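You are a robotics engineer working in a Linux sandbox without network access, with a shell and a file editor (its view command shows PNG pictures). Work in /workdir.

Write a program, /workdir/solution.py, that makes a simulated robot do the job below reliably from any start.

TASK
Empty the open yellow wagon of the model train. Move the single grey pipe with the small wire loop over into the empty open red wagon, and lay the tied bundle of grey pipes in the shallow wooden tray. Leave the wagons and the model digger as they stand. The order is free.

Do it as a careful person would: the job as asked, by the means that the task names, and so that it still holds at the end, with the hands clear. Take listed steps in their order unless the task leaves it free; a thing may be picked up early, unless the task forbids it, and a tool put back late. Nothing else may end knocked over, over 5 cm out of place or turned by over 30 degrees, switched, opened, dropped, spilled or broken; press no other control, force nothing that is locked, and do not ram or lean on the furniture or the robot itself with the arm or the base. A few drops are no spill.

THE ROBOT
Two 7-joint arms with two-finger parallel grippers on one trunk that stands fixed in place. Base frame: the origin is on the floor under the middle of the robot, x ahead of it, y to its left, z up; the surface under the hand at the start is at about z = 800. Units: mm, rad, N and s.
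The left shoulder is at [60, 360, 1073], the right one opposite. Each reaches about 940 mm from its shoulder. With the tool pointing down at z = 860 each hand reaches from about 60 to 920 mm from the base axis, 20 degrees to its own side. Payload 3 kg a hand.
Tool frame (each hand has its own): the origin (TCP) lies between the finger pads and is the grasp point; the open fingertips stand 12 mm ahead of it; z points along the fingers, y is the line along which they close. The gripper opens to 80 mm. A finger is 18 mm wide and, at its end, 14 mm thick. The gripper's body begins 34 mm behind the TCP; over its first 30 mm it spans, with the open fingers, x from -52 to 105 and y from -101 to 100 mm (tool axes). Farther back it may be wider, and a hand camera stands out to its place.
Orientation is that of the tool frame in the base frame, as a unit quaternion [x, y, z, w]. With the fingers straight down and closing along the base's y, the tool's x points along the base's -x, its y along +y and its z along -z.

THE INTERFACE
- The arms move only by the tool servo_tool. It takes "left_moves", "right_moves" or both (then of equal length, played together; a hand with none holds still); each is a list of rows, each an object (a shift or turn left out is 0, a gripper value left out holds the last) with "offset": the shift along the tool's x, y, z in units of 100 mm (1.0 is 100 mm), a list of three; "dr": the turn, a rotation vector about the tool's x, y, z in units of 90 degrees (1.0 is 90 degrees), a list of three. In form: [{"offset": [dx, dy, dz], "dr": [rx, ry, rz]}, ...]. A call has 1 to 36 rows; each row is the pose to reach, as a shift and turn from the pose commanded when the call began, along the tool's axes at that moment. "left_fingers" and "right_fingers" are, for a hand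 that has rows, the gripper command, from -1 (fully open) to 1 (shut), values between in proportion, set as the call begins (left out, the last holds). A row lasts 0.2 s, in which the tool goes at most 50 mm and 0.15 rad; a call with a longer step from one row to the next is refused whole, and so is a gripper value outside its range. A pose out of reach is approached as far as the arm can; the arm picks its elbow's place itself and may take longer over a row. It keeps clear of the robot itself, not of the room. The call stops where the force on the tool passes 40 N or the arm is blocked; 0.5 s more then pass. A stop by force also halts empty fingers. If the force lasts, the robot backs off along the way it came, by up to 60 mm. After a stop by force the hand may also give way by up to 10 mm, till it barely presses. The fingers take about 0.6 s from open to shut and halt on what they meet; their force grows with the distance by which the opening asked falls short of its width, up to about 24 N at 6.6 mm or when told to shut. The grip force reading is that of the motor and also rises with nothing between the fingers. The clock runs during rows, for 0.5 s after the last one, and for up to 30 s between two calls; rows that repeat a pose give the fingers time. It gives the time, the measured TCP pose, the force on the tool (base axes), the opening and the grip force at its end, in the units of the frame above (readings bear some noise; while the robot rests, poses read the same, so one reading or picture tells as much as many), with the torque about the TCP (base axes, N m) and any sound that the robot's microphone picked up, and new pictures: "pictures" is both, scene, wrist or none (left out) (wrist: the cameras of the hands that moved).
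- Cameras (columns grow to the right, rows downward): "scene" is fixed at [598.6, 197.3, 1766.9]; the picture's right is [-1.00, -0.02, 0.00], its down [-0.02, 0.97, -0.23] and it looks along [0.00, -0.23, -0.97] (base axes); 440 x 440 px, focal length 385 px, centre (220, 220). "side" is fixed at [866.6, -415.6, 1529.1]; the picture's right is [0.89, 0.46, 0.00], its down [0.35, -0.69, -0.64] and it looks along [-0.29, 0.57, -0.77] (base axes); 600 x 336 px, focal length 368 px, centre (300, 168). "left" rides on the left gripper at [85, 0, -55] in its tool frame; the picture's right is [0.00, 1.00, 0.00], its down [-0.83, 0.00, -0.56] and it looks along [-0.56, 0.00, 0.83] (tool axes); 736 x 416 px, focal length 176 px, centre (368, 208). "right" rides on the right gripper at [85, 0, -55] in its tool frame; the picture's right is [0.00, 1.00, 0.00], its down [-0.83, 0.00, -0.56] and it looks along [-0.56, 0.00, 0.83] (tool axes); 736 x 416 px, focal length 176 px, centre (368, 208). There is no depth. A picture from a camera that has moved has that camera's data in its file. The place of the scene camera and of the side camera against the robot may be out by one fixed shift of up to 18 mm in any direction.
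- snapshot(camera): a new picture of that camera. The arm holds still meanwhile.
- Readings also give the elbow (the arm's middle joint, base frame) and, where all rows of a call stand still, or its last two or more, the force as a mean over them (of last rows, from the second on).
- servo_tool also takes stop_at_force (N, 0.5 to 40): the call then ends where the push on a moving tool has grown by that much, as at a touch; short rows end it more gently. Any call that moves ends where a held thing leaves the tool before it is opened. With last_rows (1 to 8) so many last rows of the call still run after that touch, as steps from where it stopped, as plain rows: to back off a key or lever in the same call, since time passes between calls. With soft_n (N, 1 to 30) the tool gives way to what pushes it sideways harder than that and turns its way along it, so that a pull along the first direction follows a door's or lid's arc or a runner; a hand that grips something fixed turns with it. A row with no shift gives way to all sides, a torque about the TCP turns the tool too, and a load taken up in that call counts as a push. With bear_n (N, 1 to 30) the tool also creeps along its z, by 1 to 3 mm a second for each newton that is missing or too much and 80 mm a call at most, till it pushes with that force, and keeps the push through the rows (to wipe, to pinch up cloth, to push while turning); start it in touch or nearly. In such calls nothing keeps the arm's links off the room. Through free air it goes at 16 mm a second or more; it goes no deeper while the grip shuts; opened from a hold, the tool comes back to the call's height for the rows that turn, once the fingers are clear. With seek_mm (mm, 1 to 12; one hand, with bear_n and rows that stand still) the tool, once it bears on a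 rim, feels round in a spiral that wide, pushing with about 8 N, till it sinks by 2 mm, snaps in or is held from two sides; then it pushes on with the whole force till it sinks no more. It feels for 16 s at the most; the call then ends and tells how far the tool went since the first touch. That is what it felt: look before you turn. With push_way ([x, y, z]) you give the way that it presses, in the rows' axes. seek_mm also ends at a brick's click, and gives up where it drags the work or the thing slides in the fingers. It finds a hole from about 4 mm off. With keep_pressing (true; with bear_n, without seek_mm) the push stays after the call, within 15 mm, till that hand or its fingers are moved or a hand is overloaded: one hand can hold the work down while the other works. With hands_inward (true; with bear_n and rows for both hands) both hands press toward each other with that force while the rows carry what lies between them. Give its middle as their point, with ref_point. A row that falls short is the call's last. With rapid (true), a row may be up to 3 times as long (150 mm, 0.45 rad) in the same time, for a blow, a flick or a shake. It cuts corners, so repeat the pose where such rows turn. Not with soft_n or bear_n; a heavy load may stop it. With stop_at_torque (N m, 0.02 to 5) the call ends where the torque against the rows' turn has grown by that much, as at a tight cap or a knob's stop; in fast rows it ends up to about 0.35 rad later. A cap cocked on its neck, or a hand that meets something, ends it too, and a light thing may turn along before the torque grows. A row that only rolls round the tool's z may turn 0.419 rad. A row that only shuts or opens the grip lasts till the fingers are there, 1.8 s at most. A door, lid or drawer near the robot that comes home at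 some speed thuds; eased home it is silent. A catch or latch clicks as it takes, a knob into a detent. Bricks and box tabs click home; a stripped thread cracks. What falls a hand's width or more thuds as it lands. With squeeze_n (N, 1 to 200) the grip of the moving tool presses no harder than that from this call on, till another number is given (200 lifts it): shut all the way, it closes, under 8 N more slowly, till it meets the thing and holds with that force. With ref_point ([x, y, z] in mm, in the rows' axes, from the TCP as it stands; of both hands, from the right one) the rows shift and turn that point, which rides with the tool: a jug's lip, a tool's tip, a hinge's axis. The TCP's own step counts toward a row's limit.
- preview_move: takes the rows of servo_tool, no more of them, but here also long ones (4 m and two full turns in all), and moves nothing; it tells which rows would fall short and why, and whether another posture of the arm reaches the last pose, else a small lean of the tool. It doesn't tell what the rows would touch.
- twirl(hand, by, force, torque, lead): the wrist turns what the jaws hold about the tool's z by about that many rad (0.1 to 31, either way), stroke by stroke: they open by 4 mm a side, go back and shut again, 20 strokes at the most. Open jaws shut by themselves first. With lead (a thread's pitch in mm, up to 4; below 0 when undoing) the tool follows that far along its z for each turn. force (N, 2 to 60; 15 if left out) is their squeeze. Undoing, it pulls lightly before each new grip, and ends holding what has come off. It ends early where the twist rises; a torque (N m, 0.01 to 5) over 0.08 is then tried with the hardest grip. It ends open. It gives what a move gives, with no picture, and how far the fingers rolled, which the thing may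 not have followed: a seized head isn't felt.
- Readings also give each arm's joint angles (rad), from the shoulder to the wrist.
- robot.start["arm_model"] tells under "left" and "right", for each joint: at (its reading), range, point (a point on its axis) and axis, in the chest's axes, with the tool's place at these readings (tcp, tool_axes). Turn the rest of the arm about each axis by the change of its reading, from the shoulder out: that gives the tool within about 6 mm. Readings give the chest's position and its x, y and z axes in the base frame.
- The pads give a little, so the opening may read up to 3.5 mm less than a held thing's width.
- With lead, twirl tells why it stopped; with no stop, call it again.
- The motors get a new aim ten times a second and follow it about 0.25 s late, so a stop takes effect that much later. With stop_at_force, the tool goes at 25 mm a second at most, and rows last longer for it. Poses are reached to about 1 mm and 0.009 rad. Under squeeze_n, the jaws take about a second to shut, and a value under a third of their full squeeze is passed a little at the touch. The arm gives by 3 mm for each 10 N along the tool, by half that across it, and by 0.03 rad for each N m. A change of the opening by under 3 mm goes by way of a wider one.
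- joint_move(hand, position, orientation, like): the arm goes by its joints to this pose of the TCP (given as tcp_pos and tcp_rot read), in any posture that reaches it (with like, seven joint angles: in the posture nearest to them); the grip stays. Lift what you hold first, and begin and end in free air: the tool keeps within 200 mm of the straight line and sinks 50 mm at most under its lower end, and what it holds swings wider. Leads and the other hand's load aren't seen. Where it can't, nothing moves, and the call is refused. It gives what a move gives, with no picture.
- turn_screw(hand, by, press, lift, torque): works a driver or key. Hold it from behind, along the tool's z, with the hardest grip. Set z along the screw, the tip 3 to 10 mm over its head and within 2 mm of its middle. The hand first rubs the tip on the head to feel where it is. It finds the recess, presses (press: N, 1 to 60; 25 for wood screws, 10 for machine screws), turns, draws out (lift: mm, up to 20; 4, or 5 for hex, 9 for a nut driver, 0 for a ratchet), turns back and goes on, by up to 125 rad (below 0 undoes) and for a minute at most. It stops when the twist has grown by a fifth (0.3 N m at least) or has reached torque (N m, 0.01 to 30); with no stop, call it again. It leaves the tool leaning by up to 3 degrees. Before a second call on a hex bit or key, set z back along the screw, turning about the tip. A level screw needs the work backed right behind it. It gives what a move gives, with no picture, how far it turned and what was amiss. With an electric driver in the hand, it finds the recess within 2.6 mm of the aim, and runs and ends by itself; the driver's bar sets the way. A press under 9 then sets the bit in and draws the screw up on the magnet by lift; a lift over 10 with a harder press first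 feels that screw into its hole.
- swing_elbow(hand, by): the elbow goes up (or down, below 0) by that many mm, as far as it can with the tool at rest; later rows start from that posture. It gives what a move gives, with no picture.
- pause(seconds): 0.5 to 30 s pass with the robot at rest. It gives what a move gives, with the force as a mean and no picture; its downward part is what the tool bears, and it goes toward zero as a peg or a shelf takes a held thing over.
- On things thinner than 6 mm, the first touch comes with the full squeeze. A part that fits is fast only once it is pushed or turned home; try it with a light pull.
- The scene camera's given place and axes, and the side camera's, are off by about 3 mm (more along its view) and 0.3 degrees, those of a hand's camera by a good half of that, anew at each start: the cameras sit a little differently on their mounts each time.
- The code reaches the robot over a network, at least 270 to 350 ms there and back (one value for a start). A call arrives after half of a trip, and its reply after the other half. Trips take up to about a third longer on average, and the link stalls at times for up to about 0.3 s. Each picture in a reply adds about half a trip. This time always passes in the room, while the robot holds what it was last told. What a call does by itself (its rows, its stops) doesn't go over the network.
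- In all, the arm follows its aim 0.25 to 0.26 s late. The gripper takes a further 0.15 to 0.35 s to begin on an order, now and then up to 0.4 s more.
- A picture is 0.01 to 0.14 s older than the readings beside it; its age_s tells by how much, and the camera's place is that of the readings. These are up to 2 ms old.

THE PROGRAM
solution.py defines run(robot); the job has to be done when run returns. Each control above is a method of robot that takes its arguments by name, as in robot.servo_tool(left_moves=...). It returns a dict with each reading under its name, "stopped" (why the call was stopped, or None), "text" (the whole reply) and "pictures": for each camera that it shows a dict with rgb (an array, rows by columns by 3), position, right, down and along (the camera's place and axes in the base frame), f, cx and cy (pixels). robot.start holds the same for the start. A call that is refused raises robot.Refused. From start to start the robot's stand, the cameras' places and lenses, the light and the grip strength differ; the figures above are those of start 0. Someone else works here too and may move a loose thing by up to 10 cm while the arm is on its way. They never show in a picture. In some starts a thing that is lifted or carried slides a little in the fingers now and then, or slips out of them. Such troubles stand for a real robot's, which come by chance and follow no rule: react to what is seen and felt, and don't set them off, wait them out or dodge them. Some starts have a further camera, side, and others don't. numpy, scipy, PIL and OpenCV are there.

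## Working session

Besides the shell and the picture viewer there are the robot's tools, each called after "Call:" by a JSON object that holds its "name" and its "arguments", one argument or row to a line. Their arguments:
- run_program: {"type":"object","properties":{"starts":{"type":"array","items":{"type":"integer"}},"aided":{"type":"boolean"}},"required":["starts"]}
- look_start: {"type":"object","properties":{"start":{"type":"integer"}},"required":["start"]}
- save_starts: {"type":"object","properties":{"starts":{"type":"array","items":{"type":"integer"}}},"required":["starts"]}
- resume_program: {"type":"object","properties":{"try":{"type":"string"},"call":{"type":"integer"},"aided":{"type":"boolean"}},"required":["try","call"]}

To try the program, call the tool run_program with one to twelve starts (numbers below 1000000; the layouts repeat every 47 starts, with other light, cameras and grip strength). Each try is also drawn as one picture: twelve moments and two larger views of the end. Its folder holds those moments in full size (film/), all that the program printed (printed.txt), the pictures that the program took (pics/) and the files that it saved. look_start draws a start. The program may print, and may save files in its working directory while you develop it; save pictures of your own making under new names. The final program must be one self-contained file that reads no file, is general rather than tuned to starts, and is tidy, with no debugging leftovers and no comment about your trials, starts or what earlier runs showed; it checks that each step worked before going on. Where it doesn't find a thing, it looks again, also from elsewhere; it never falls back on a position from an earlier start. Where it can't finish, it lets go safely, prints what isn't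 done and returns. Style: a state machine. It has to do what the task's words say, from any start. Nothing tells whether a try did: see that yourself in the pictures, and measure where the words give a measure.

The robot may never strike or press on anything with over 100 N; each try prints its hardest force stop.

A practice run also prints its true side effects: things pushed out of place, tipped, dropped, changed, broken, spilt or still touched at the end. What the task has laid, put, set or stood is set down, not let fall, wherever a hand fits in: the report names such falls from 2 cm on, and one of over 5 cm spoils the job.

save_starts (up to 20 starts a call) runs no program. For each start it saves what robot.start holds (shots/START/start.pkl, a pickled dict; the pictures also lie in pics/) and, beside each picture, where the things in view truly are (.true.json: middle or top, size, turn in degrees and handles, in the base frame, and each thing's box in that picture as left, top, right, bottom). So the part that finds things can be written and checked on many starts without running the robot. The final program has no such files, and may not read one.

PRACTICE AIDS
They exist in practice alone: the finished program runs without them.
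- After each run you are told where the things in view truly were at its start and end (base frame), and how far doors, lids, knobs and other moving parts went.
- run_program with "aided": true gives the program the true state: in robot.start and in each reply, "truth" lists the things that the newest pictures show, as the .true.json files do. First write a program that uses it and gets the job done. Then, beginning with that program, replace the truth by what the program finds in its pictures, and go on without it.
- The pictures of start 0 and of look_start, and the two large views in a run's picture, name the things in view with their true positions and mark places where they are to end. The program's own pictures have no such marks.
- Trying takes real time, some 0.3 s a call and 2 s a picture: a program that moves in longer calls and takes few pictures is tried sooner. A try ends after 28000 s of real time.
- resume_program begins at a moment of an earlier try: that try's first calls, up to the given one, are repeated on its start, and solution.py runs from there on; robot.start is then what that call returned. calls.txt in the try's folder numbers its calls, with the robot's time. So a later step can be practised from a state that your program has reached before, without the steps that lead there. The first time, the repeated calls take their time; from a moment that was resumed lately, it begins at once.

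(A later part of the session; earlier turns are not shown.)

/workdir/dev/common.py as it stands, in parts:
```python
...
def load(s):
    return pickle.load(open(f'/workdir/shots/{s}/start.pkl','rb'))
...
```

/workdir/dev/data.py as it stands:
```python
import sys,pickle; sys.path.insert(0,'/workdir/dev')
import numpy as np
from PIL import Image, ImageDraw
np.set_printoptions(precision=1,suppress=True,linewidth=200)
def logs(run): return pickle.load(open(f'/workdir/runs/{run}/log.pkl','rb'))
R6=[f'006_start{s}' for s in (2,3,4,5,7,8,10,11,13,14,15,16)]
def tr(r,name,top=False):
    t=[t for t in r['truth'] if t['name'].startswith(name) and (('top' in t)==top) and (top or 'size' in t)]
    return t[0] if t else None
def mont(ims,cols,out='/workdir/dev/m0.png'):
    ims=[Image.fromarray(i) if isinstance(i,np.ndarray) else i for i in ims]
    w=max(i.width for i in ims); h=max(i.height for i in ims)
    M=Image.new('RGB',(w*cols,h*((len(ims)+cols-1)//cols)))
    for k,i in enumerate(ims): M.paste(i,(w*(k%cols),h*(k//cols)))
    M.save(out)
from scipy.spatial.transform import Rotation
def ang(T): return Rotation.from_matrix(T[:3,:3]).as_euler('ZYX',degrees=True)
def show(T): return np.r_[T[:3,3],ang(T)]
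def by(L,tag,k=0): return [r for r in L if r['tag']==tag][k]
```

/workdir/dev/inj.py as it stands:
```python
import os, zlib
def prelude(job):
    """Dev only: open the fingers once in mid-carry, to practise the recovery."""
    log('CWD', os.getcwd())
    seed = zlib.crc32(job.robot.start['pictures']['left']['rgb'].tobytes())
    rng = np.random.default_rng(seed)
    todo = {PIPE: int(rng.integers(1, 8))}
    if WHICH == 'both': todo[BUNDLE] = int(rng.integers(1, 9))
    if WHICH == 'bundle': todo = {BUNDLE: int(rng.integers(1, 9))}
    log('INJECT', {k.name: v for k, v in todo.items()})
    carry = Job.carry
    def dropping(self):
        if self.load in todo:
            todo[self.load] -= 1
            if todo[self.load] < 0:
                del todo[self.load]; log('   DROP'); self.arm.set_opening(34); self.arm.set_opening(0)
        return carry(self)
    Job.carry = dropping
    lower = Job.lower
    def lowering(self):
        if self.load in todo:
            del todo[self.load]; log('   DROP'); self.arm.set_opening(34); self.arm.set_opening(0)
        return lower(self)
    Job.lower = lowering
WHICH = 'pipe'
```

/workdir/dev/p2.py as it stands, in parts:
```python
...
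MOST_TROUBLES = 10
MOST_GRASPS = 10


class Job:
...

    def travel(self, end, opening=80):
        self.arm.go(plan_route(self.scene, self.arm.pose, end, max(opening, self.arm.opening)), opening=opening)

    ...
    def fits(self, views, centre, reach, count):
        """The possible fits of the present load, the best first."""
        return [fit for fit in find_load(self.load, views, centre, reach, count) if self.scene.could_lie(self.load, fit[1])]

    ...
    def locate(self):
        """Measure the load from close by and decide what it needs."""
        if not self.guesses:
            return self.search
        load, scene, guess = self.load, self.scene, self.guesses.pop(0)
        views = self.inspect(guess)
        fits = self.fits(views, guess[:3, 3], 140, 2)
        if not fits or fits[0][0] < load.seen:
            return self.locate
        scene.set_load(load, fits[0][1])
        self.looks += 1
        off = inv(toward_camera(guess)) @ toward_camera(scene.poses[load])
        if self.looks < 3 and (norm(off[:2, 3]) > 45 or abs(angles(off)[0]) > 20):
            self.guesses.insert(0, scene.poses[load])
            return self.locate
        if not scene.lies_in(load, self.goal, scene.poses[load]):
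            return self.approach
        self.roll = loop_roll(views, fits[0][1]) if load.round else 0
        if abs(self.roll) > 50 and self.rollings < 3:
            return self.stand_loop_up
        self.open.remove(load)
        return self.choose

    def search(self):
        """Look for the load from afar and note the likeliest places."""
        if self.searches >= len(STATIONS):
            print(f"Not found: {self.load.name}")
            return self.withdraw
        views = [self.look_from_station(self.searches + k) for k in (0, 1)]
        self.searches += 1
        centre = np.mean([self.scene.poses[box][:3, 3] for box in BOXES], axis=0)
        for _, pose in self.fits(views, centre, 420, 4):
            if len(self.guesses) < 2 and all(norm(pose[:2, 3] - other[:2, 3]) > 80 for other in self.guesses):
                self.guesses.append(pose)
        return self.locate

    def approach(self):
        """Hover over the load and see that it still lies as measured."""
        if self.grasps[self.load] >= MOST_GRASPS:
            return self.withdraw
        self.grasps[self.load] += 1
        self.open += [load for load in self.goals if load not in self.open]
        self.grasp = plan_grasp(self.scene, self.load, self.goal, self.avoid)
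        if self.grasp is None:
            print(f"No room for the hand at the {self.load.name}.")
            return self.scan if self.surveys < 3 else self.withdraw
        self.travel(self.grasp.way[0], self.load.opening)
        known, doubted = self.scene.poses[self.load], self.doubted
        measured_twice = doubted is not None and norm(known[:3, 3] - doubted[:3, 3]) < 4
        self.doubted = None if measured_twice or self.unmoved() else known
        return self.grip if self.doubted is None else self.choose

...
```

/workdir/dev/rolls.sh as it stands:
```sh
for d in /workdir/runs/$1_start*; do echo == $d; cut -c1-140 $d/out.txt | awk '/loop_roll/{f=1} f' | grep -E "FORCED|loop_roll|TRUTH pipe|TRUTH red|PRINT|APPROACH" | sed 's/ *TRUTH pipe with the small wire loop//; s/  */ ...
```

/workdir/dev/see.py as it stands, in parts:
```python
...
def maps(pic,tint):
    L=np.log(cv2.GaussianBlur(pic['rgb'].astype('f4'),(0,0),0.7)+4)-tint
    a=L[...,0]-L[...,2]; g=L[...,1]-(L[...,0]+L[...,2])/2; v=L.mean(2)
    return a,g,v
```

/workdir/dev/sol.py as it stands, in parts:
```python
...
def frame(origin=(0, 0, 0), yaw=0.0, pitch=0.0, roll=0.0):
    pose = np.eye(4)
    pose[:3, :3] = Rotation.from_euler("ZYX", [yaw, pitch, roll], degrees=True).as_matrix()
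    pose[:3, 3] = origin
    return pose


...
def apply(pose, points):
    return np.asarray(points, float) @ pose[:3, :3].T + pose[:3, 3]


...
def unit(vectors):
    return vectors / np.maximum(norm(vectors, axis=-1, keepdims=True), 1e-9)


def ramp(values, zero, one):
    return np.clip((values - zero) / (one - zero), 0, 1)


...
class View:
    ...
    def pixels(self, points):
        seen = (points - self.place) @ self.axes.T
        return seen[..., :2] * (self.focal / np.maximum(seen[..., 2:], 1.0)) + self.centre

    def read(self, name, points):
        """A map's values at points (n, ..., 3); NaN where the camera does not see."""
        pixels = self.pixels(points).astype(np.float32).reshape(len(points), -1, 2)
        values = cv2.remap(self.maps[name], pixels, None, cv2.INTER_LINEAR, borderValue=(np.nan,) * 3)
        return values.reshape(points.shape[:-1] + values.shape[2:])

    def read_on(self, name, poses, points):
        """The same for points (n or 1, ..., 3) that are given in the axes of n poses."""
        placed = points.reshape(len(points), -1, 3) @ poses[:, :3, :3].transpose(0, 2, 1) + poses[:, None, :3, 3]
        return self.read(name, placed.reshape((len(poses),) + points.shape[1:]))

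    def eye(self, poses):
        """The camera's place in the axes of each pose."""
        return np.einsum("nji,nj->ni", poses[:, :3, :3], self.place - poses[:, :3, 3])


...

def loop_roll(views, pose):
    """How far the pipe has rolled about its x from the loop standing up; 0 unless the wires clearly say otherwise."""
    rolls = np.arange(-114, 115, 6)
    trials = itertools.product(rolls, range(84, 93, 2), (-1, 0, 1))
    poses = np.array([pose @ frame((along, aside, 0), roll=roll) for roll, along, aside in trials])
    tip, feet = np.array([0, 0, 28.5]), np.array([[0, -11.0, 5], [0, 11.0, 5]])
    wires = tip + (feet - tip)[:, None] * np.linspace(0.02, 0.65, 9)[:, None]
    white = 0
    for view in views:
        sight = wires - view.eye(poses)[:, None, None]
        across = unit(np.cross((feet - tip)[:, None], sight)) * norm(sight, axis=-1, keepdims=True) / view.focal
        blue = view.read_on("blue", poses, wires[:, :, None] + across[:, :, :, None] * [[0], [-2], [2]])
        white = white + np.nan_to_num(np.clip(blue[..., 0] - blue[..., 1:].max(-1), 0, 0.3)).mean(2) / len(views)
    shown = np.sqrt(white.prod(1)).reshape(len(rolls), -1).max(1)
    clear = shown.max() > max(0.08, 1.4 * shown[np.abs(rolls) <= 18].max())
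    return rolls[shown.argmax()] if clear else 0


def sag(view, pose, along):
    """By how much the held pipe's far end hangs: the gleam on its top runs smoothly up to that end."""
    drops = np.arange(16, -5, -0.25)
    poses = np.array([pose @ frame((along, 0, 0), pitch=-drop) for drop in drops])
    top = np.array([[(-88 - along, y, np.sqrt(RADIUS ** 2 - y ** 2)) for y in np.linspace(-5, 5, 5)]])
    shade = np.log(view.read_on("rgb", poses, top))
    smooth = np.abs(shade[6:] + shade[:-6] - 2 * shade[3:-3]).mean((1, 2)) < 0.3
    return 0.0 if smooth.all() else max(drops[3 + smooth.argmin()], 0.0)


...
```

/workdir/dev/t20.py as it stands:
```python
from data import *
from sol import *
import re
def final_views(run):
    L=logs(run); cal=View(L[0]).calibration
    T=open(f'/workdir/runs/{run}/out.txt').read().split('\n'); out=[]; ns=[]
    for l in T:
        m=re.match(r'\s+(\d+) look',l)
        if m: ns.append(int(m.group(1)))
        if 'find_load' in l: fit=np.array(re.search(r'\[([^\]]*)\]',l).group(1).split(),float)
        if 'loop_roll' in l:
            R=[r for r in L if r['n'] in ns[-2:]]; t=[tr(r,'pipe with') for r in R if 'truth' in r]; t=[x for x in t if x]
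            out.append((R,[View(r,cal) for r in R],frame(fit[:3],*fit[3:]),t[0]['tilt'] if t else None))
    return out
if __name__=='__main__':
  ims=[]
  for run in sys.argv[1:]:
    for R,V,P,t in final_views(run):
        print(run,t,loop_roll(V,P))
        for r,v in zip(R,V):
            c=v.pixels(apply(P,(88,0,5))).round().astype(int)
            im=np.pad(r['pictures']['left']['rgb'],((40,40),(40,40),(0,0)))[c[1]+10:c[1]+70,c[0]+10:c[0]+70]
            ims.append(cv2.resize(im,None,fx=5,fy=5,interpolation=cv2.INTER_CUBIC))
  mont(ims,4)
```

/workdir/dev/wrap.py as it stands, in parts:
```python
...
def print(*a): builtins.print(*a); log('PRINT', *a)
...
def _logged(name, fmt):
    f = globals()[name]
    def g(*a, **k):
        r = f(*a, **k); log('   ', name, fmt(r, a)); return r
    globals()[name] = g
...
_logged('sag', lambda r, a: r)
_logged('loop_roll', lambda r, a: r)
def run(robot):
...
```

Call:
{"name": "run_program", "arguments": {
  "starts": [24,25,27],
  "aided": true
}}

```text
start 24: the program ran to its end; ended at 405 s after 147 calls; force stops 0; side effects: none; picture: runs/018_start24/film.png
truly, at the start (base frame, mm): pipe with the small wire loop middle [763.0, 245.0, 871.0], turned -90.0 degrees; red wagon bed top [744.0, -76.0, 852.0], turned -90.0 degrees; tied bundle of pipes middle [727.0, 234.0, 872.0], turned -90.0 degrees; pipe tray top [500.0, -100.0, 803.0], turned -90.0 degrees; lifting hook middle [758.0, -57.0, 983.0], turned to -0.0 degrees (shut 0.0, open 70.0); bucket link middle [770.0, -59.0, 1012.0], turned to 0.0 degrees (shut 0.0, open 80.0); digger coupler middle [777.0, -61.0, 996.0], turned to -0.0 degrees (shut 0.0, open 22.0); bucket rocker middle [782.0, -62.0, 1019.0], turned to -0.0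 degrees (shut 0.0, open 80.0); brown digger bucket middle [781.0, -62.0, 969.0], turned -117.0 degrees; servo push rod middle [800.0, -82.0, 1043.0], turned to 0.0 degrees (shut 0.0, open 80.0); yellow wagon middle [744.0, 228.0, 840.0], turned -90.0 degrees; digger stick middle [821.0, -73.0, 1053.0], turned to -0.0 degrees (shut 0.0, open 28.0); red wagon coupling loop middle [744.0, -221.0, 833.0], turned to -0.0 degrees (shut 0.0, open 50.0); red wagon middle [744.0, -75.0, 840.0], turned -90.0 degrees; red wagon first wheelset middle [744.0, -191.0, 823.0], turned to 0.0 degrees (shut 0.0, open 360.0); pipe tray middle [500.0, -100.0, 810.0], turned -90.0 degrees
truly, at the end (base frame, mm): pipe with the small wire loop middle [765.0, -89.0, 871.0], turned -91.0 degrees; red wagon bed top [744.0, -76.0, 852.0], turned -90.0 degrees; tied bundle of pipes middle [500.0, -101.0, 824.0], turned -90.0 degrees; pipe tray top [500.0, -100.0, 803.0], turned -90.0 degrees; lifting hook middle [758.0, -57.0, 983.0], turned to -0.0 degrees (shut 0.0, open 70.0); pipe tray middle [500.0, -100.0, 810.0], turned -90.0 degrees; bucket link middle [770.0, -59.0, 1012.0], turned to 0.0 degrees (shut 0.0, open 80.0); yellow wagon middle [744.0, 229.0, 840.0], turned -90.0 degrees; yellow wagon coupling loop middle [744.0, 82.0, 833.0], turned to -0.0 degrees (shut 0.0, open 50.0); digger coupler middle [777.0, -61.0, 996.0], turned to -0.0 degrees (shut 0.0, open 22.0); bucket rocker middle [782.0, -62.0, 1019.0], turned to -0.0 degrees (shut 0.0, open 80.0); yellow wagon first wheelset middle [744.0, 113.0, 823.0], turned to -1.3 degrees (shut 0.0, open 360.0); brown digger bucket middle [781.0, -62.0, 969.0], turned -117.0 degrees; servo push rod middle [800.0, -82.0, 1042.0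], turned to 0.0 degrees (shut 0.0, open 80.0); yellow wagon third wheelset middle [744.0, 289.0, 823.0], turned to -1.3 degrees (shut 0.0, open 360.0); red wagon third wheelset middle [744.0, -14.0, 823.0], turned to -0.4 degrees (shut 0.0, open 360.0)
truly, parts that move: lifting hook turns from 0 (shut) to 70 (open) degrees: -0 at the start, -0 to -0 on the way, -0 at the end; bucket link turns from 0 (shut) to 80 (open) degrees: 0 at the start, 0 to 0 on the way, 0 at the end; digger coupler turns from 0 (shut) to 22 (open) degrees: -0 at the start, -0 to -0 on the way, -0 at the end; bucket rocker turns from 0 (shut) to 80 (open) degrees: -0 at the start, -0 to -0 on the way, -0 at the end; servo push rod turns from 0 (shut) to 80 (open) degrees: 0 at the start, 0 to 0 on the way, 0 at the end; digger stick turns from 0 (shut) to 28 (open) degrees: -0 at the start, -0 to -0 on the way, -0 at the end; red wagon coupling loop turns from 0 (shut) to 50 (open) degrees: -0 at the start, -0 to -0 on the way, -0 at the end; red wagon first wheelset turns from 0 (shut) to 360 (open) degrees: 0 at the start, -0.4 to 1.3 on the way, -0.4 at the end
No room for the hand at the looped pipe.
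No room for the hand at the looped pipe.
No room for the hand at the looped pipe.
Not done: the looped pipe is not known to lie in the red wagon.
Not done: the tied bundle is not known to lie in the wooden tray.

start 25: the program ran to its end; ended at 554 s after 241 calls; force stops 0; side effects: none; picture: runs/018_start25/film.png
truly, at the start (base frame, mm): pipe with the small wire loop middle [763.0, 195.0, 871.0], turned -90.0 degrees; red wagon bed top [744.0, -126.0, 852.0], turned -90.0 degrees; tied bundle of pipes middle [727.0, 183.0, 872.0], turned -90.0 degrees; pipe tray top [500.0, -150.0, 803.0], turned -90.0 degrees; pipe tray middle [500.0, -150.0, 810.0], turned -90.0 degrees; lifting hook middle [758.0, -107.0, 983.0], turned to -0.0 degrees (shut 0.0, open 70.0); bucket link middle [770.0, -110.0, 1012.0], turned to 0.0 degrees (shut 0.0, open 80.0); brown digger bucket middle [781.0, -113.0, 969.0], turned -117.0 degrees; digger coupler middle [777.0, -111.0, 996.0], turned to -0.0 degrees (shut 0.0, open 22.0); bucket rocker middle [782.0, -113.0, 1019.0], turned to -0.0 degrees (shut 0.0, open 80.0); red wagon coupling loop middle [744.0, -272.0, 833.0], turned to -0.0 degrees (shut 0.0, open 50.0); red wagon first wheelset middle [744.0, -241.0, 823.0], turned to 0.0 degrees (shut 0.0, open 360.0); servo push rod middle [800.0, -132.0, 1043.0], turned to 0.0 degrees (shut 0.0, open 80.0); yellow wagon middle [744.0, 178.0, 840.0], turned -90.0 degrees; red wagon second wheelset middle [744.0, -188.0, 823.0], turned to 0.0 degrees (shut 0.0, open 360.0); red wagon middle [744.0, -125.0, 840.0], turned -90.0 degrees
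truly, at the end (base frame, mm): pipe with the small wire loop middle [737.0, -113.0, 871.0], turned -89.0 degrees; red wagon bed top [744.0, -123.0, 852.0], turned -90.0 degrees; tied bundle of pipes middle [502.0, -145.0, 824.0], turned -90.0 degrees; pipe tray top [500.0, -150.0, 803.0], turned -90.0 degrees; yellow wagon middle [744.0, 178.0, 840.0], turned -90.0 degrees; yellow wagon first wheelset middle [744.0, 62.0, 823.0], turned to 0.4 degrees (shut 0.0, open 360.0); yellow wagon third wheelset middle [743.0, 239.0, 823.0], turned to 0.2 degrees (shut 0.0, open 360.0); yellow wagon coupling loop middle [744.0, 31.0, 833.0], turned to -0.0 degrees (shut 0.0, open 50.0); bucket link middle [770.0, -110.0, 1012.0], turned to 0.0 degrees (shut 0.0, open 80.0); pipe tray middle [500.0, -150.0, 810.0], turned -90.0 degrees; digger coupler middle [777.0, -111.0, 996.0], turned to -0.0 degrees (shut 0.0, open 22.0); bucket rocker middle [782.0, -113.0, 1019.0], turned to -0.0 degrees (shut 0.0, open 80.0); brown digger bucket middle [781.0, -113.0, 969.0], turned -117.0 degrees; red wagon fourth wheelset middle [744.0, -9.0, 823.0], turned to -13.6 degrees (shut 0.0, open 360.0)
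truly, parts that move: lifting hook turns from 0 (shut) to 70 (open) degrees: -0 at the start, -0 to -0 on the way, -0 at the end; bucket link turns from 0 (shut) to 80 (open) degrees: 0 at the start, 0 to 0 on the way, 0 at the end; digger coupler turns from 0 (shut) to 22 (open) degrees: -0 at the start, -0 to -0 on the way, -0 at the end; bucket rocker turns from 0 (shut) to 80 (open) degrees: -0 at the start, -0 to -0 on the way, -0 at the end; red wagon coupling loop turns from 0 (shut) to 50 (open) degrees: -0 at the start, -0 to -0 on the way, -0 at the end; red wagon first wheelset turns from 0 (shut) to 360 (open) degrees: 0 at the start, -14.7 to 1 on the way, -13.6 at the end; servo push rod turns from 0 (shut) to 80 (open) degrees: 0 at the start, 0 to 0 on the way, 0 at the end; red wagon second wheelset turns from 0 (shut) to 360 (open) degrees: 0 at the start, -14.6 to 1 on the way, -13.6 at the end
Trouble: the tied bundle slipped out of the fingers.
Trouble: the looped pipe slipped out of the fingers.

start 27: the program ran to its end; ended at 457 s after 185 calls; force stops 0; side effects: none; picture: runs/018_start27/film.png
truly, at the start (base frame, mm): pipe with the small wire loop middle [713.0, 245.0, 871.0], turned -90.0 degrees; red wagon bed top [694.0, -76.0, 852.0], turned -90.0 degrees; tied bundle of pipes middle [677.0, 234.0, 872.0], turned -90.0 degrees; pipe tray top [450.0, -100.0, 803.0], turned -90.0 degrees; pipe tray middle [450.0, -100.0, 810.0], turned -90.0 degrees; lifting hook middle [708.0, -57.0, 983.0], turned to -0.0 degrees (shut 0.0, open 70.0); bucket link middle [720.0, -59.0, 1012.0], turned to 0.0 degrees (shut 0.0, open 80.0); brown digger bucket middle [731.0, -62.0, 969.0], turned -117.0 degrees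; digger coupler middle [727.0, -61.0, 996.0], turned to -0.0 degrees (shut 0.0, open 22.0); yellow wagon fourth wheelset middle [694.0, 341.0, 823.0], turned to -0.0 degrees (shut 0.0, open 360.0); bucket rocker middle [732.0, -62.0, 1019.0], turned to -0.0 degrees (shut 0.0, open 80.0); red wagon coupling loop middle [694.0, -221.0, 833.0], turned to -0.0 degrees (shut 0.0, open 50.0); red wagon first wheelset middle [694.0, -191.0, 823.0], turned to 0.0 degrees (shut 0.0, open 360.0); yellow wagon third wheelset middle [694.0, 289.0, 823.0], turned to -0.0 degrees (shut 0.0, open 360.0); red wagon second wheelset middle [694.0, -138.0, 823.0], turned to 0.0 degrees (shut 0.0, open 360.0); servo push rod middle [750.0, -82.0, 1043.0], turned to 0.0 degrees (shut 0.0, open 80.0)
truly, at the end (base frame, mm): pipe with the small wire loop middle [689.0, -58.0, 871.0], turned -90.0 degrees; red wagon bed top [694.0, -72.0, 852.0], turned -90.0 degrees; tied bundle of pipes middle [454.0, -99.0, 824.0], turned -90.0 degrees; pipe tray top [450.0, -100.0, 803.0], turned -90.0 degrees; bucket link middle [720.0, -59.0, 1012.0], turned to 0.0 degrees (shut 0.0, open 80.0); yellow wagon middle [694.0, 228.0, 840.0], turned -90.0 degrees; bucket rocker middle [732.0, -62.0, 1019.0], turned to -0.0 degrees (shut 0.0, open 80.0); digger coupler middle [727.0, -61.0, 996.0], turned to -0.0 degrees (shut 0.0, open 22.0); yellow wagon coupling loop middle [694.0, 82.0, 833.0], turned to -0.0 degrees (shut 0.0, open 50.0); brown digger bucket middle [731.0, -62.0, 969.0], turned -117.0 degrees; yellow wagon first wheelset middle [694.0, 112.0, 823.0], turned to 0.2 degrees (shut 0.0, open 360.0); red wagon fourth wheelset middle [694.0, 43.0, 823.0], turned to -19.6 degrees (shut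 0.0, open 360.0); servo push rod middle [750.0, -82.0, 1043.0], turned to 0.0 degrees (shut 0.0, open 80.0); pipe tray middle [450.0, -100.0, 810.0], turned -90.0 degrees; digger stick middle [771.0, -73.0, 1053.0], turned to -0.0 degrees (shut 0.0, open 28.0); servo horn middle [771.0, -86.0, 1061.0], turned to -0.0 degrees (shut 0.0, open 80.0)
truly, parts that move: lifting hook turns from 0 (shut) to 70 (open) degrees: -0 at the start, -0 to -0 on the way, -0 at the end; bucket link turns from 0 (shut) to 80 (open) degrees: 0 at the start, 0 to 0 on the way, 0 at the end; digger coupler turns from 0 (shut) to 22 (open) degrees: -0 at the start, -0 to -0 on the way, -0 at the end; yellow wagon fourth wheelset turns from 0 (shut) to 360 (open) degrees: -0 at the start, -0 to 0.2 on the way, 0.2 at the end; bucket rocker turns from 0 (shut) to 80 (open) degrees: -0 at the start, -0 to -0 on the way, -0 at the end; red wagon coupling loop turns from 0 (shut) to 50 (open) degrees: -0 at the start, -0 to -0 on the way, -0 at the end; red wagon first wheelset turns from 0 (shut) to 360 (open) degrees: 0 at the start, -19.6 to 0 on the way, -19.6 at the end; yellow wagon third wheelset turns from 0 (shut) to 360 (open) degrees: -0 at the start, -0 to 0.2 on the way, 0.2 at the end
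```

```bash
bash /workdir/dev/rolls.sh 018
```

```text
== /workdir/runs/018_start24

 roll 0; F [1]; [756, -90, 871] -88 0; [765, -89, 871] -91 0;
 roll 54; F [1];A;PRINT No room for the hand at the looped pipe.;
 roll 0; F [-1];A;PRINT No room for the hand at the looped pipe.;
 roll 0; F [-1];A;PRINT No room for the hand at the looped pipe.;PRINT Not done: the looped pipe is not known to lie in the red wagon.;PRINT Not done: the tied bundle is not known to lie in the wooden tray.;
== /workdir/runs/018_start25

 roll 0; F [-1]; [724, -114, 869] -90 36;
 roll 0; F [-1]; [714, -113, 864] -89 78; [716, -112, 865] -89 72;
 roll 72; F [1]; [727, -112, 870] -89 30; [725, -112, 869] -89 36;
 roll 0; F [1]; [740, -111, 871] -88 7; [737, -111, 871] -88 0;
 roll 0; F [1]; [751, -110, 869] -88 44; [749, -110, 869] -88 36;
 roll -30; F [1];A; [749, -110, 869] -88 38; [748, -108, 902] -88 38; [743, -114, 902] -90 38; [742, -115, 880] -90 43; [742, -115, 869] -89 44; [740, -115, 869] -90 36;
 roll -30; F [-1]; [740, -114, 870] -90 34; [724, -114, 871] -90 11; [728, -114, 871] -90 0;
 roll 0; F [-1];A; [732, -114, 871] -92 0; [735, -114, 871] -90 1; [735, -114, 905] -90 1; [736, -113, 884] -90 1; [737, -113, 871] -89 1;
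 roll 0; F [];
== /workdir/runs/018_start27

 roll 0; F [-1]; [673, -63, 869] -91 45; [676, -63, 869] -91 36;
 roll 36; F [-1]; [666, -62, 864] -91 76; [668, -62, 865] -90 72;
 roll 72; F [1]; [680, -63, 870] -90 26; [677, -62, 869] -90 36;
 roll 24; F [1]; [678, -62, 869] -90 34; [692, -62, 871] -90 10; [689, -61, 871] -90 0;
 roll 0; F [1]; [704, -61, 869] -90 47; [701, -61, 869] -90 36;
 roll -36; F [1]; [712, -60, 864] -89 82; [710, -58, 865] -89 72; TRUTH red wagon [694, -71, 840] -90 0;
 roll -78; F [-1]; [697, -59, 870] -90 26; [701, -59, 869] -90 36;
 roll 0; F [-1]; [686, -59, 871] -90 10; [689, -58, 871] -90 0;
 roll 0; F [];
```

```bash
cd /workdir; cut -c1-160 runs/018_start24/out.txt | awk '/LOCATE looped/{f=1} f' | grep -v -E "KNOWN|^CARRY|sag| move t|CHOOSE" | sed 's/pipe with the small wire loop/pipe/; s/  */ /g' | head -62; cd dev; python t20.py 018_start24
```

```text
LOCATE looped pipe
 65 look t133.3 [783. 224.9 987.1 89.4 0.1 179.9] o80.0 g0.1 F[-0.7, 0.2, -0.4] 
 67 look t137.4 [704.7 227.3 987.4 89.8 0.2 180. ] o80.0 g0.2 F[0.1, 0.8, -0.4] 
 find_box yellow [745.7 227.5 -90. ] 0.53 0.27
 find_load [762.6 246. 861.8 -90.2 -1.1 0. ] 1.30 1.30 1.30 1.22 1.22 1.22
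APPROACH looped pipe
 69 look t151.3 [764. 324.9 912.7 89.8 14.2 179.9] o30.0 g0.1 F[-0.6, -0.8, 0.2] 
 GRASP [ 78. 0. 6. 0. 14. 180.] spot [11. 8.] way [762.8 324.5 912.7] [762.8 324.2 886.1] [762.8 324.2 878.1] [746.8 324.2 878.1] [750.8 324.1 867.7]
GRIP looped pipe
 70 moveG t153.8 [762. 325.4 886.3 89.7 14.7 179.9] o30.0 g0.0 F[0.3, -0.2, 0.4] 
 71 moveG t155.0 [ 762.2 324.3 886.8 89.9 14.7 -179.6] o30.0 g0.0 F[0.5, -0.5, -0.1] 
 72 moveG t156.2 [762.3 324.1 886.1 89.8 14.7 179.9] o30.0 g0.1 F[0.6, 0.0, 0.2] 
 73 moveG t157.6 [763.3 324.1 877.2 89.8 14.7 179.9] o30.0 g0.0 F[0.4, 0.2, 0.5] 
 74 moveG t158.8 [763.3 324.1 877.2 89.8 14.2 179.9] o30.0 g0.2 F[-0.6, -0.1, 0.9] 
 75 moveG t160.0 [763.1 324. 878.5 89.8 14.7 179.9] o30.0 g0.1 F[0.1, -0.3, 0.1] 
 76 moveG t161.7 [ 746.9 324.8 877.5 89.9 14.6 -179.7] o30.0 g0.1 F[-0.4, -0.2, 0.5] 
 TRUTH pipe [757.0, 245.0, 871.0] -86.0 0
 77 moveG t163.1 [751. 324.4 867.8 89.8 14.9 179.9] o30.0 g0.0 F[-0.3, -0.8, 0.0] 
 TRUTH pipe [751.0, 245.0, 871.0] -90.0 2
 TRUTH pipe [751.0, 244.0, 906.0] -90.0 2
 80 look t168.5 [750.5 323.4 902.2 89.8 14.7 179.9] o19.6 g43.2 F[0.4, 0.1, 0.0] 
 TRUTH pipe [749.0, 205.0, 913.0] -90.0 5
 82 look t171.3 [748.7 284.7 903.3 89.7 19. 179.9] o19.6 g42.5 F[0.2, -1.0, -0.2] 
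 TRUTH pipe [741.0, 146.0, 913.0] -90.0 6
 84 look t174.2 [740.9 225.3 901.7 89.9 20. 180. ] o19.6 g42.5 F[0.8, -0.1, 0.7] 
 TRUTH pipe [737.0, 84.0, 914.0] -91.0 6
 86 look t177.0 [737.9 163.6 903.2 89.4 20. 180. ] o19.6 g42.9 F[0.6, -0.2, 0.0] 
 TRUTH pipe [737.0, 21.0, 911.0] -91.0 4
 88 look t179.8 [ 738.1 100.8 902.6 89.1 18.2 -179.8] o19.6 g43.6 F[-0.1, -0.3, -0.6] 
 TRUTH pipe [737.0, -45.0, 904.0] -90.0 2
 90 look t182.6 [737.2 35.2 899.3 89.6 15.8 179.9] o19.6 g43.0 F[-0.5, -0.3, -0.4] 
 TRUTH pipe [734.0, -67.0, 906.0] -91.0 2
 92 look t185.0 [735.3 13.4 901.6 89.1 15.2 180. ] o19.6 g42.8 F[-0.1, -0.7, -0.1] 
 find_box red [742.2 -79.3 -90.9] 0.35 0.20
LOWER looped pipe
 93 moveG t187.3 [ 736.4 14. 881.2 89.5 13.8 -179.9] o19.6 g42.6 F[0.0, 0.4, 0.0] 
 TRUTH pipe [736.0, -66.0, 883.0] -91.0 2
 94 moveG t189.8 [ 737.2 12.5 867.5 89.4 14.5 -179.9] o19.6 g42.8 F[0.2, 0.4, 0.0] stopped in row 8 (left hand): the force on the tool changed by as muc
 TRUTH pipe [737.0, -67.0, 871.0] -91.0 2
 TRUTH pipe [736.0, -67.0, 871.0] -91.0 0
LOCATE looped pipe
 98 look t196.8 [772.7 54.8 997.2 89.4 -0. 179.8] o80.0 g0.1 F[0.2, -0.6, -0.7] 
 100 look t201.0 [ 611.9 -65.4 995.9 89.5 -0.2 -180. ] o80.0 g0.0 F[0.8, -0.3, 0.3] 
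 find_box red [743.9 -75.6 -90.2] 0.69 0.68
 find_load [735.5 -66.7 861.7 -90.9 -0.4 -0. ] 1.03 1.03 1.03 0.95 0.95 0.93
 loop_roll 0
 FORCED [1]
STAND_LOOP_UP looped pipe
 TRUTH pipe [756.0, -90.0, 871.0] -88.0 0
 102 moveG t211.8 [ 738.2 20. 892. 92.8 21.3 -169.3] o0.0 g33.5 F[0.0, -0.5, -0.3] 
 103 moveG t213.0 [ 737.8 19.7 891.5 92.8 21.4 -169.4] o0.0 g33.4 F[0.4, 0.5, 0.1] 
 104 moveG t215.5 [ 737.9 19.3 882.3 93.3 21.3 -169. ] o0.0 g34.0 F[-0.1, 0.2, -0.1] stopped in row 8 (left hand): the force on the tool changed by as m
 TRUTH pipe [765.0, -89.0, 871.0] -91.0 0
LOCATE looped pipe
 108 look t224.4 [ 774.6 52.6 997.1 89.2 0. -179.8] o80.2 g0.1 F[0.7, -0.1, 0.1] 
 110 look t228.6 [608.8 -64.2 996.4 89.2 -0. 179.7] o80.2 g0.1 F[0.0, -0.2, -0.4] 
 find_box red [743.8 -75.8 -90.6] 0.64 0.64
 find_load [764.9 -89. 861.3 -91.3 -0.4 0. ] 1.00 1.00 1.00 0.93 0.93 0.93
 loop_roll 54
 FORCED [1]
STAND_LOOP_UP looped pipe
APPROACH looped pipe
018_start24 0 0
018_start24 0 54
018_start24 0 0
018_start24 0 0
```

View /workdir/dev/m0.png

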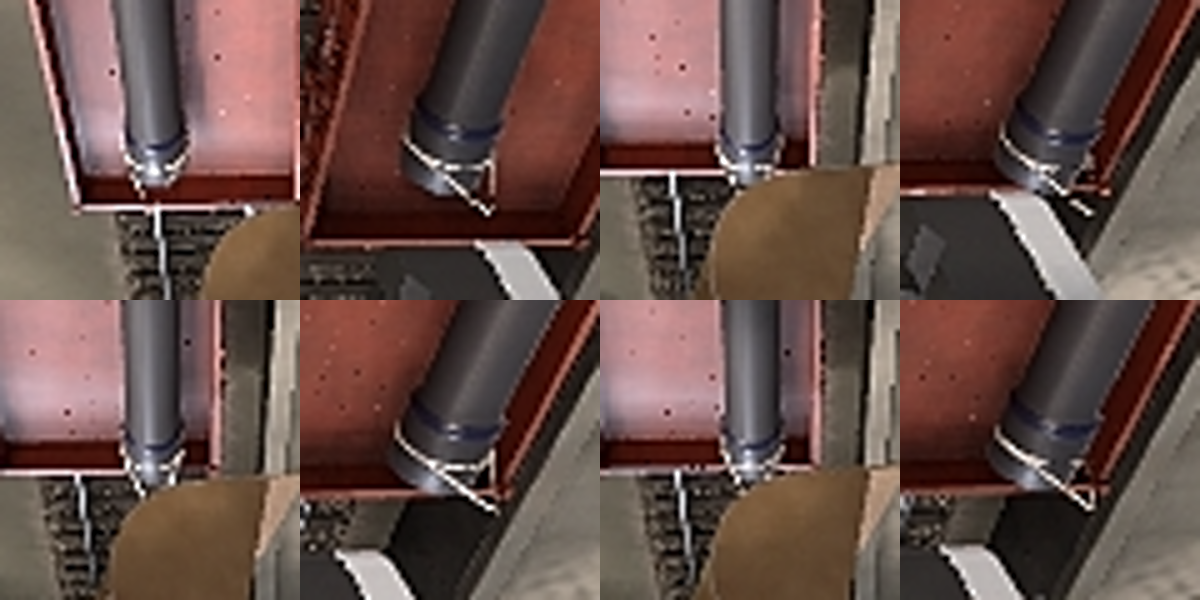

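```bash
cd /workdir/dev; cat > t22.py <<'E'
from t20 import *
import glob
D=[]
for d in sorted(glob.glob('/workdir/runs/01[4-8]_start*')):
    run=d.split('/')[-1]
    for R,V,P,t in final_views(run):
        c=[tr(r,'pipe with') for r in R if tr(r,'pipe with')]
        for v in V: v.maps={k:v.maps[k] for k in ('blue','rgb')}
        D.append((run,V,P,t,c[0]['centre'][0]-P[0,3] if c else None))
pickle.dump(D,open('loops.pkl','wb'))
print([(t,round(dx)) for _,_,_,t,dx in D])
ims=[]
for run,V,P,t,dx in D:
    if t>50:
        for v in V:
            c=v.pixels(apply(P,(88,0,5))).round().astype(int)
            im=np.nan_to_num(v.maps['rgb'][c[1]-22:c[1]+22,c[0]-26:c[0]+26]).clip(0,255).astype(np.uint8)
            im=cv2.resize(im,None,fx=5,fy=5,interpolation=cv2.INTER_CUBIC)
            for roll,col in ((72,(0,255,0)),(-72,(0,255,255))):
                tip, feet = np.array([0, 0, 28.5]), np.array([[0, -11.0, 5], [0, 11.0, 5]])
                for q in v.pixels(apply(P@frame((88,0,0),roll=roll),np.r_[[tip],feet])): cv2.circle(im,tuple(((q-c+[26,22])*5+2).round().astype(int)),2,col,-1)
            ims.append(im)
mont(ims,6)
E
python t22.py
```

```text
[(0, 0), (0, 0), (0, 0), (0, 0), (0, 0), (0, 0), (0, 1), (0, -1), (0, 0), (0, 0), (36, 5), (0, 0), (0, 0), (72, -9), (0, 0), (0, 1), (0, 0), (36, -5), (72, -8), (0, 0), (0, 0), (72, -8), (72, -9), (72, -9), (72, -9), (0, 0), (0, 0), (72, 9), (36, 6), (36, 6), (36, 5), (36, 4), (36, 4), (36, 4), (36, 5), (0, 0), (0, 0), (0, 0), (0, 0), (0, 0), (36, -6), (72, -8), (36, -5), (0, 0), (36, 5), (36, 5), (0, 0), (0, 0), (0, -1), (36, -6), (72, -8), (36, -6), (0, 0), (36, 5), (72, 7), (36, 5), (0, -1)]
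```

View /workdir/dev/m0.png

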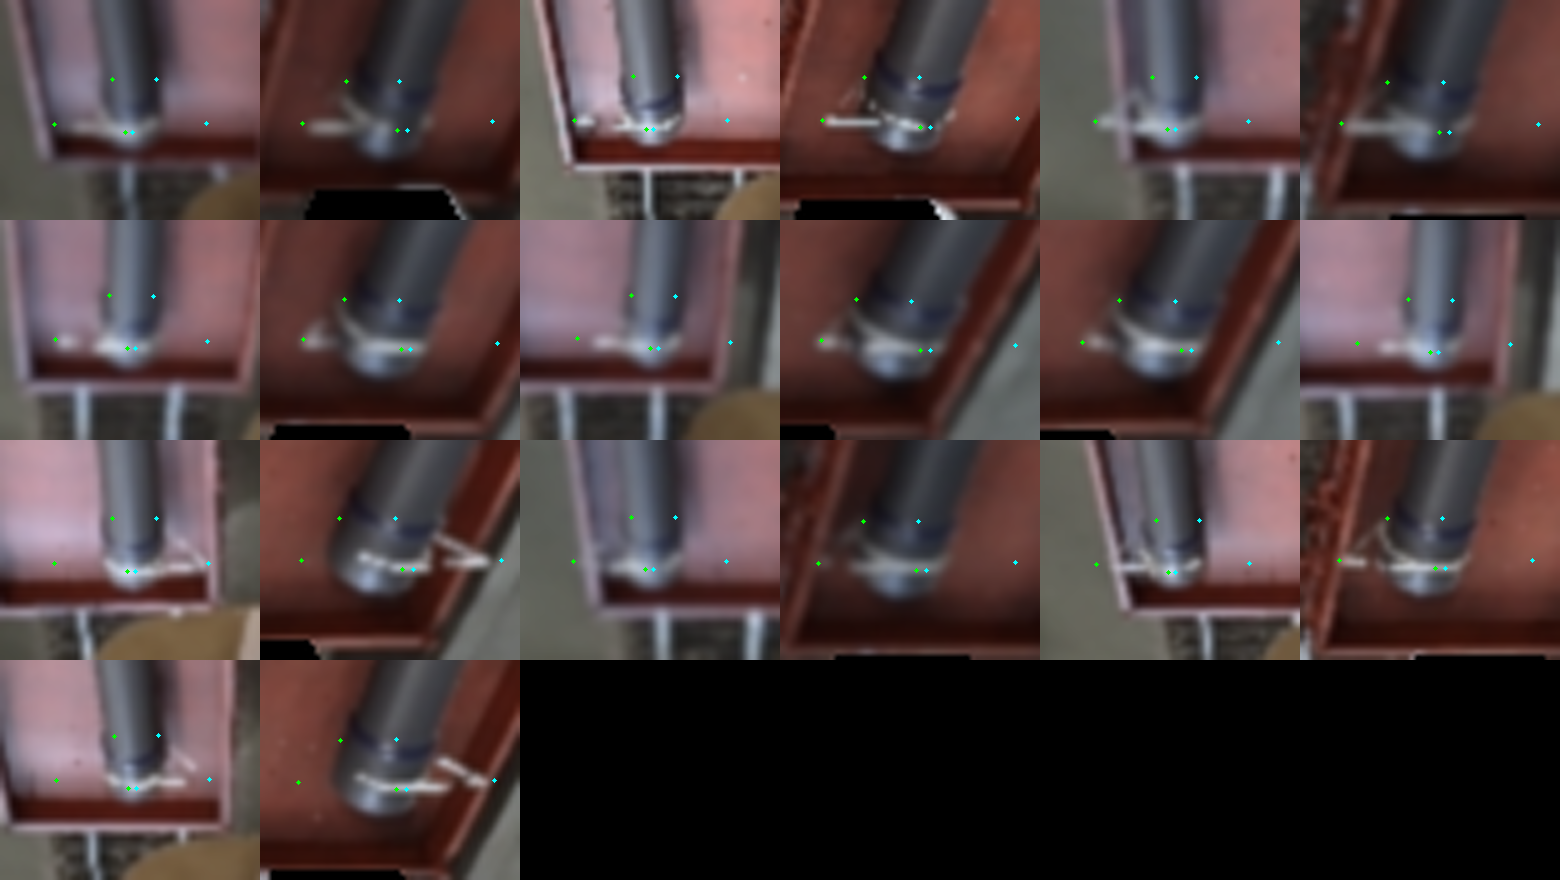

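```bash
cd /workdir/dev; cat > t23.py <<'E'
from data import *
from sol import *
D=pickle.load(open('loops.pkl','rb'))
rolls=np.arange(-108,109,6)
def ridge(views,pose,lo,hi,cap):
    trials = itertools.product(rolls, range(84, 93, 2), (-1, 0, 1))
    poses = np.array([pose @ frame((along, aside, 0), roll=roll) for roll, along, aside in trials])
    tip, feet = np.array([0, 0, 28.5]), np.array([[0, -11.0, 5], [0, 11.0, 5]])
    wires = tip + (feet - tip)[:, None] * np.linspace(lo, hi, 9)[:, None]
    W=[]
    for view in views:
        sight = wires - view.eye(poses)[:, None, None]
        across = unit(np.cross((feet - tip)[:, None], sight)) * norm(sight, axis=-1, keepdims=True) / view.focal
        blue = view.read_on("blue", poses, wires[:, :, None] + across[:, :, :, None] * [[0], [-2], [2]])
        W.append(np.nan_to_num(np.clip(blue[..., 0] - blue[..., 1:].max(-1), 0, cap)).mean(2))
    return np.array(W)  # view, pose, wire
for lo,hi,cap in ((0.02,0.65,0.3),(0.05,0.5,0.3),(0.05,0.55,0.15),(0.1,0.55,0.5)):
  Ws=[ridge(V,P,lo,hi,cap)/cap for _,V,P,t,dx in D]
  for name,f in dict(prodwire=lambda W:np.sqrt(W.mean(0).prod(1)),mean=lambda W:W.mean((0,2)),prodview=lambda W:np.sqrt(W.mean(2).prod(0)),pvmax=lambda W:np.sqrt(W.max(2).prod(0)),sq=lambda W:np.sqrt(W+.02).mean((0,2))**2).items():
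    res={0:[],36:[],72:[]}
    for (run,V,P,t,dx),W in zip(D,Ws):
        s=f(W).reshape(len(rolls),-1).max(1); sg=-np.sign(dx)*np.sign(P[0,1]) if t else 0
        up=s[np.abs(rolls)<=42].max(); side=np.where(np.abs(rolls)>=60,s,0); k=side.argmax()
        res[t].append((side[k]/(up+0.05))*(1 if t<72 or np.sign(rolls[k])==sg else -1))
    print(lo,hi,cap,name.ljust(9),'72:',np.sort(res[72])[:4].round(2).tolist(),'0:',np.sort(res[0])[-3:].round(2).tolist(),'36:',np.sort(res[36])[-3:].round(2).tolist())
E
python t23.py
```

```text
0.02 0.65 0.3 prodwire  72: [0.5899999737739563, 0.8799999952316284, 1.2400000095367432, 1.2699999809265137] 0: [0.5799999833106995, 0.7699999809265137, 1.0199999809265137] 36: [0.30000001192092896, 0.33000001311302185, 0.44999998807907104]
0.02 0.65 0.3 mean      72: [0.8299999833106995, 0.9900000095367432, 1.1699999570846558, 1.350000023841858] 0: [0.7200000286102295, 0.9200000166893005, 1.0399999618530273] 36: [0.33000001311302185, 0.3400000035762787, 0.4099999964237213]
0.02 0.65 0.3 prodview  72: [0.6200000047683716, 1.0499999523162842, 1.3300000429153442, 1.3799999952316284] 0: [0.6200000047683716, 0.8999999761581421, 1.1100000143051147] 36: [0.3100000023841858, 0.3499999940395355, 0.3499999940395355]
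0.02 0.65 0.3 pvmax     72: [0.7599999904632568, 1.2799999713897705, 1.3899999856948853, 1.5] 0: [0.800000011920929, 0.9300000071525574, 1.3799999952316284] 36: [0.36000001430511475, 0.4099999964237213, 0.46000000834465027]
0.02 0.65 0.3 sq        72: [0.6399999856948853, 0.9300000071525574, 1.2400000095367432, 1.3300000429153442] 0: [0.6200000047683716, 0.9100000262260437, 1.0499999523162842] 36: [0.3499999940395355, 0.41999998688697815, 0.44999998807907104]
0.05 0.5 0.3 prodwire  72: [0.6700000166893005, 0.7900000214576721, 1.340000033378601, 1.850000023841858] 0: [0.6100000143051147, 0.7699999809265137, 0.8600000143051147] 36: [0.27000001072883606, 0.28999999165534973, 0.46000000834465027]
0.05 0.5 0.3 mean      72: [0.8399999737739563, 1.0800000429153442, 1.3899999856948853, 1.6699999570846558] 0: [0.6600000262260437, 0.9200000166893005, 0.9700000286102295] 36: [0.25999999046325684, 0.28999999165534973, 0.44999998807907104]
0.05 0.5 0.3 prodview  72: [0.7799999713897705, 0.8700000047683716, 1.25, 1.4800000190734863] 0: [0.5199999809265137, 0.6100000143051147, 1.159999966621399] 36: [0.23999999463558197, 0.28999999165534973, 0.47999998927116394]
0.05 0.5 0.3 pvmax     72: [0.9399999976158142, 1.0, 1.4700000286102295, 1.590000033378601] 0: [0.6200000047683716, 0.75, 1.2100000381469727] 36: [0.3100000023841858, 0.3400000035762787, 0.47999998927116394]
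0.05 0.5 0.3 sq        72: [0.8299999833106995, 0.8500000238418579, 1.159999966621399, 1.940000057220459] 0: [0.5799999833106995, 0.7300000190734863, 0.949999988079071] 36: [0.3199999928474426, 0.3700000047683716, 0.47999998927116394]
0.05 0.55 0.15 prodwire  72: [0.5799999833106995, 1.0199999809265137, 1.649999976158142, 1.7699999809265137] 0: [0.6200000047683716, 0.6299999952316284, 0.8600000143051147] 36: [0.44999998807907104, 0.4699999988079071, 0.4699999988079071]
0.05 0.55 0.15 mean      72: [1.059999942779541, 1.100000023841858, 1.5399999618530273, 1.7799999713897705] 0: [0.6800000071525574, 0.7099999785423279, 1.0] 36: [0.36000001430511475, 0.4099999964237213, 0.4399999976158142]
0.05 0.55 0.15 prodview  72: [0.9399999976158142, 1.100000023841858, 1.6799999475479126, 1.8899999856948853] 0: [0.5699999928474426, 0.5699999928474426, 1.090000033378601] 36: [0.33000001311302185, 0.4300000071525574, 0.4699999988079071]
0.05 0.55 0.15 pvmax     72: [1.0499999523162842, 1.2999999523162842, 1.4800000190734863, 1.649999976158142] 0: [0.699999988079071, 0.699999988079071, 1.1200000047683716] 36: [0.49000000953674316, 0.5, 0.5199999809265137]
0.05 0.55 0.15 sq        72: [0.8600000143051147, 0.9900000095367432, 1.5099999904632568, 1.909999966621399] 0: [0.6399999856948853, 0.6399999856948853, 1.0] 36: [0.38999998569488525, 0.4699999988079071, 0.5099999904632568]
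0.1 0.55 0.5 prodwire  72: [0.4300000071525574, 0.6499999761581421, 1.2599999904632568, 1.3300000429153442] 0: [0.5099999904632568, 0.8199999928474426, 0.8899999856948853] 36: [0.28999999165534973, 0.33000001311302185, 0.4399999976158142]
0.1 0.55 0.5 mean      72: [1.0399999618530273, 1.2100000381469727, 1.340000033378601, 1.3600000143051147] 0: [0.6700000166893005, 0.9700000286102295, 1.0399999618530273] 36: [0.33000001311302185, 0.33000001311302185, 0.3799999952316284]
0.1 0.55 0.5 prodview  72: [0.7599999904632568, 0.8999999761581421, 1.340000033378601, 1.440000057220459] 0: [0.5, 0.7300000190734863, 1.0] 36: [0.20000000298023224, 0.23999999463558197, 0.3799999952316284]
0.1 0.55 0.5 pvmax     72: [0.8799999952316284, 1.0399999618530273, 1.4700000286102295, 1.559999942779541] 0: [0.6100000143051147, 0.9200000166893005, 1.2000000476837158] 36: [0.25999999046325684, 0.28999999165534973, 0.3700000047683716]
0.1 0.55 0.5 sq        72: [0.8799999952316284, 0.8799999952316284, 1.2000000476837158, 1.309999942779541] 0: [0.5299999713897705, 0.8600000143051147, 0.9200000166893005] 36: [0.30000001192092896, 0.30000001192092896, 0.4000000059604645]
```

```bash
cd /workdir/dev; python - <<'E'
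a=open('p1.py').read(); b=open('p2.py').read(); w=open('wrap.py').read()
def rep(s,o,n):
    assert s.count(o)==1,(s.count(o),o); return s.replace(o,n)
i=a.index("def loop_roll("); j=a.index("def sag(")
a=a[:i]+'''def loop_lying(views, pose):
    """If the pipe's loop lies on its side, the sense (1 or -1) in which the pipe has rolled about its x; else 0."""
    rolls = np.arange(-108, 109, 6)
    trials = itertools.product(rolls, range(84, 93, 2), (-1, 0, 1))
    poses = np.array([pose @ frame((along, aside, 0), roll=roll) for roll, along, aside in trials])
    tip, feet = np.array([0, 0, 28.5]), np.array([[0, -11.0, 5], [0, 11.0, 5]])
    wires = tip + (feet - tip)[:, None] * np.linspace(0.05, 0.55, 9)[:, None]
    white = []
    for view in views:
        sight = wires - view.eye(poses)[:, None, None]
        across = unit(np.cross((feet - tip)[:, None], sight)) * norm(sight, axis=-1, keepdims=True) / view.focal
        blue = view.read_on("blue", poses, wires[:, :, None] + across[:, :, :, None] * [[0], [-2], [2]])
        white.append(np.nan_to_num(ramp(blue[..., 0] - blue[..., 1:].max(-1), 0, 0.15)))
    shown = np.mean(white, axis=(0, 2, 3)).reshape(len(rolls), -1).max(1)
    standing, lying = shown * (np.abs(rolls) <= 42), shown * (np.abs(rolls) >= 60)
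    return np.sign(rolls[lying.argmax()]) if lying.max() > 0.85 * standing.max() + 0.04 else 0


'''+a[j:]
b=rep(b,"""        self.roll = loop_roll(views, fits[0][1]) if load.round else 0
        if abs(self.roll) > 50 and self.rollings < 3:
            return self.stand_loop_up
""","""        self.roll = loop_lying(views, fits[0][1]) if load.round else 0
        if self.roll:
            return self.stand_loop_up if self.rollings < MOST_ROLLINGS else self.give_up("its loop lies on its side")
""")
b=rep(b,"MOST_GRASPS = 10\n","MOST_GRASPS = 10\nMOST_ROLLINGS = 5\n")
b=rep(b,"""            print(f"Not found: {self.load.name}")
            return self.withdraw
""","""            return self.give_up("it was not found")
""")
b=rep(b,"""        if self.grasps[self.load] >= MOST_GRASPS:
            return self.withdraw
""","""        if self.grasps[self.load] >= MOST_GRASPS:
            return self.give_up("too many attempts failed")
""")
b=rep(b,"""            print(f"No room for the hand at the {self.load.name}.")
            return self.scan if self.surveys < 3 else self.withdraw
""","""            return self.scan if self.surveys < 3 else self.give_up("the hand has no room to grip it")
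""")
b=rep(b,"""    def travel(self, end""","""    def give_up(self, reason):
        \"\"\"Leave the present load as it is and go on with the other.\"\"\"
        print(f"Not done: the {self.load.name}; {reason}.")
        self.open.remove(self.load)
        del self.goals[self.load]
        return self.choose

    def travel(self, end""")
w=w.replace("_logged('loop_roll', lambda r, a: r)","_logged('loop_lying', lambda r, a: f'loop_roll {r}')")
open('p1.py','w').write(a); open('p2.py','w').write(b); open('wrap.py','w').write(w)
s=open('summ.py').read(); s=rep(s,"r'roll (\\S+)'","r'loop_roll (\\S+)'"); open('summ.py','w').write(s)
s=open('inj.py').read(); s=rep(s,"WHICH = 'pipe'","WHICH = 'both'"); open('inj.py','w').write(s)
E
./mk.sh inj.py; python - <<'E'
import sys; sys.path.insert(0,'/workdir/dev')
from data import *
from sol import *
D=pickle.load(open('loops.pkl','rb'))
print([(t,int(loop_lying(V,P))) for _,V,P,t,dx in D if t==72 or loop_lying(V,P)])
E
```

```text
[(72, 1), (72, 1), (72, 1), (72, 1), (72, 1), (72, 1), (72, -1), (0, 1), (72, 1), (72, 1), (72, -1)]
```

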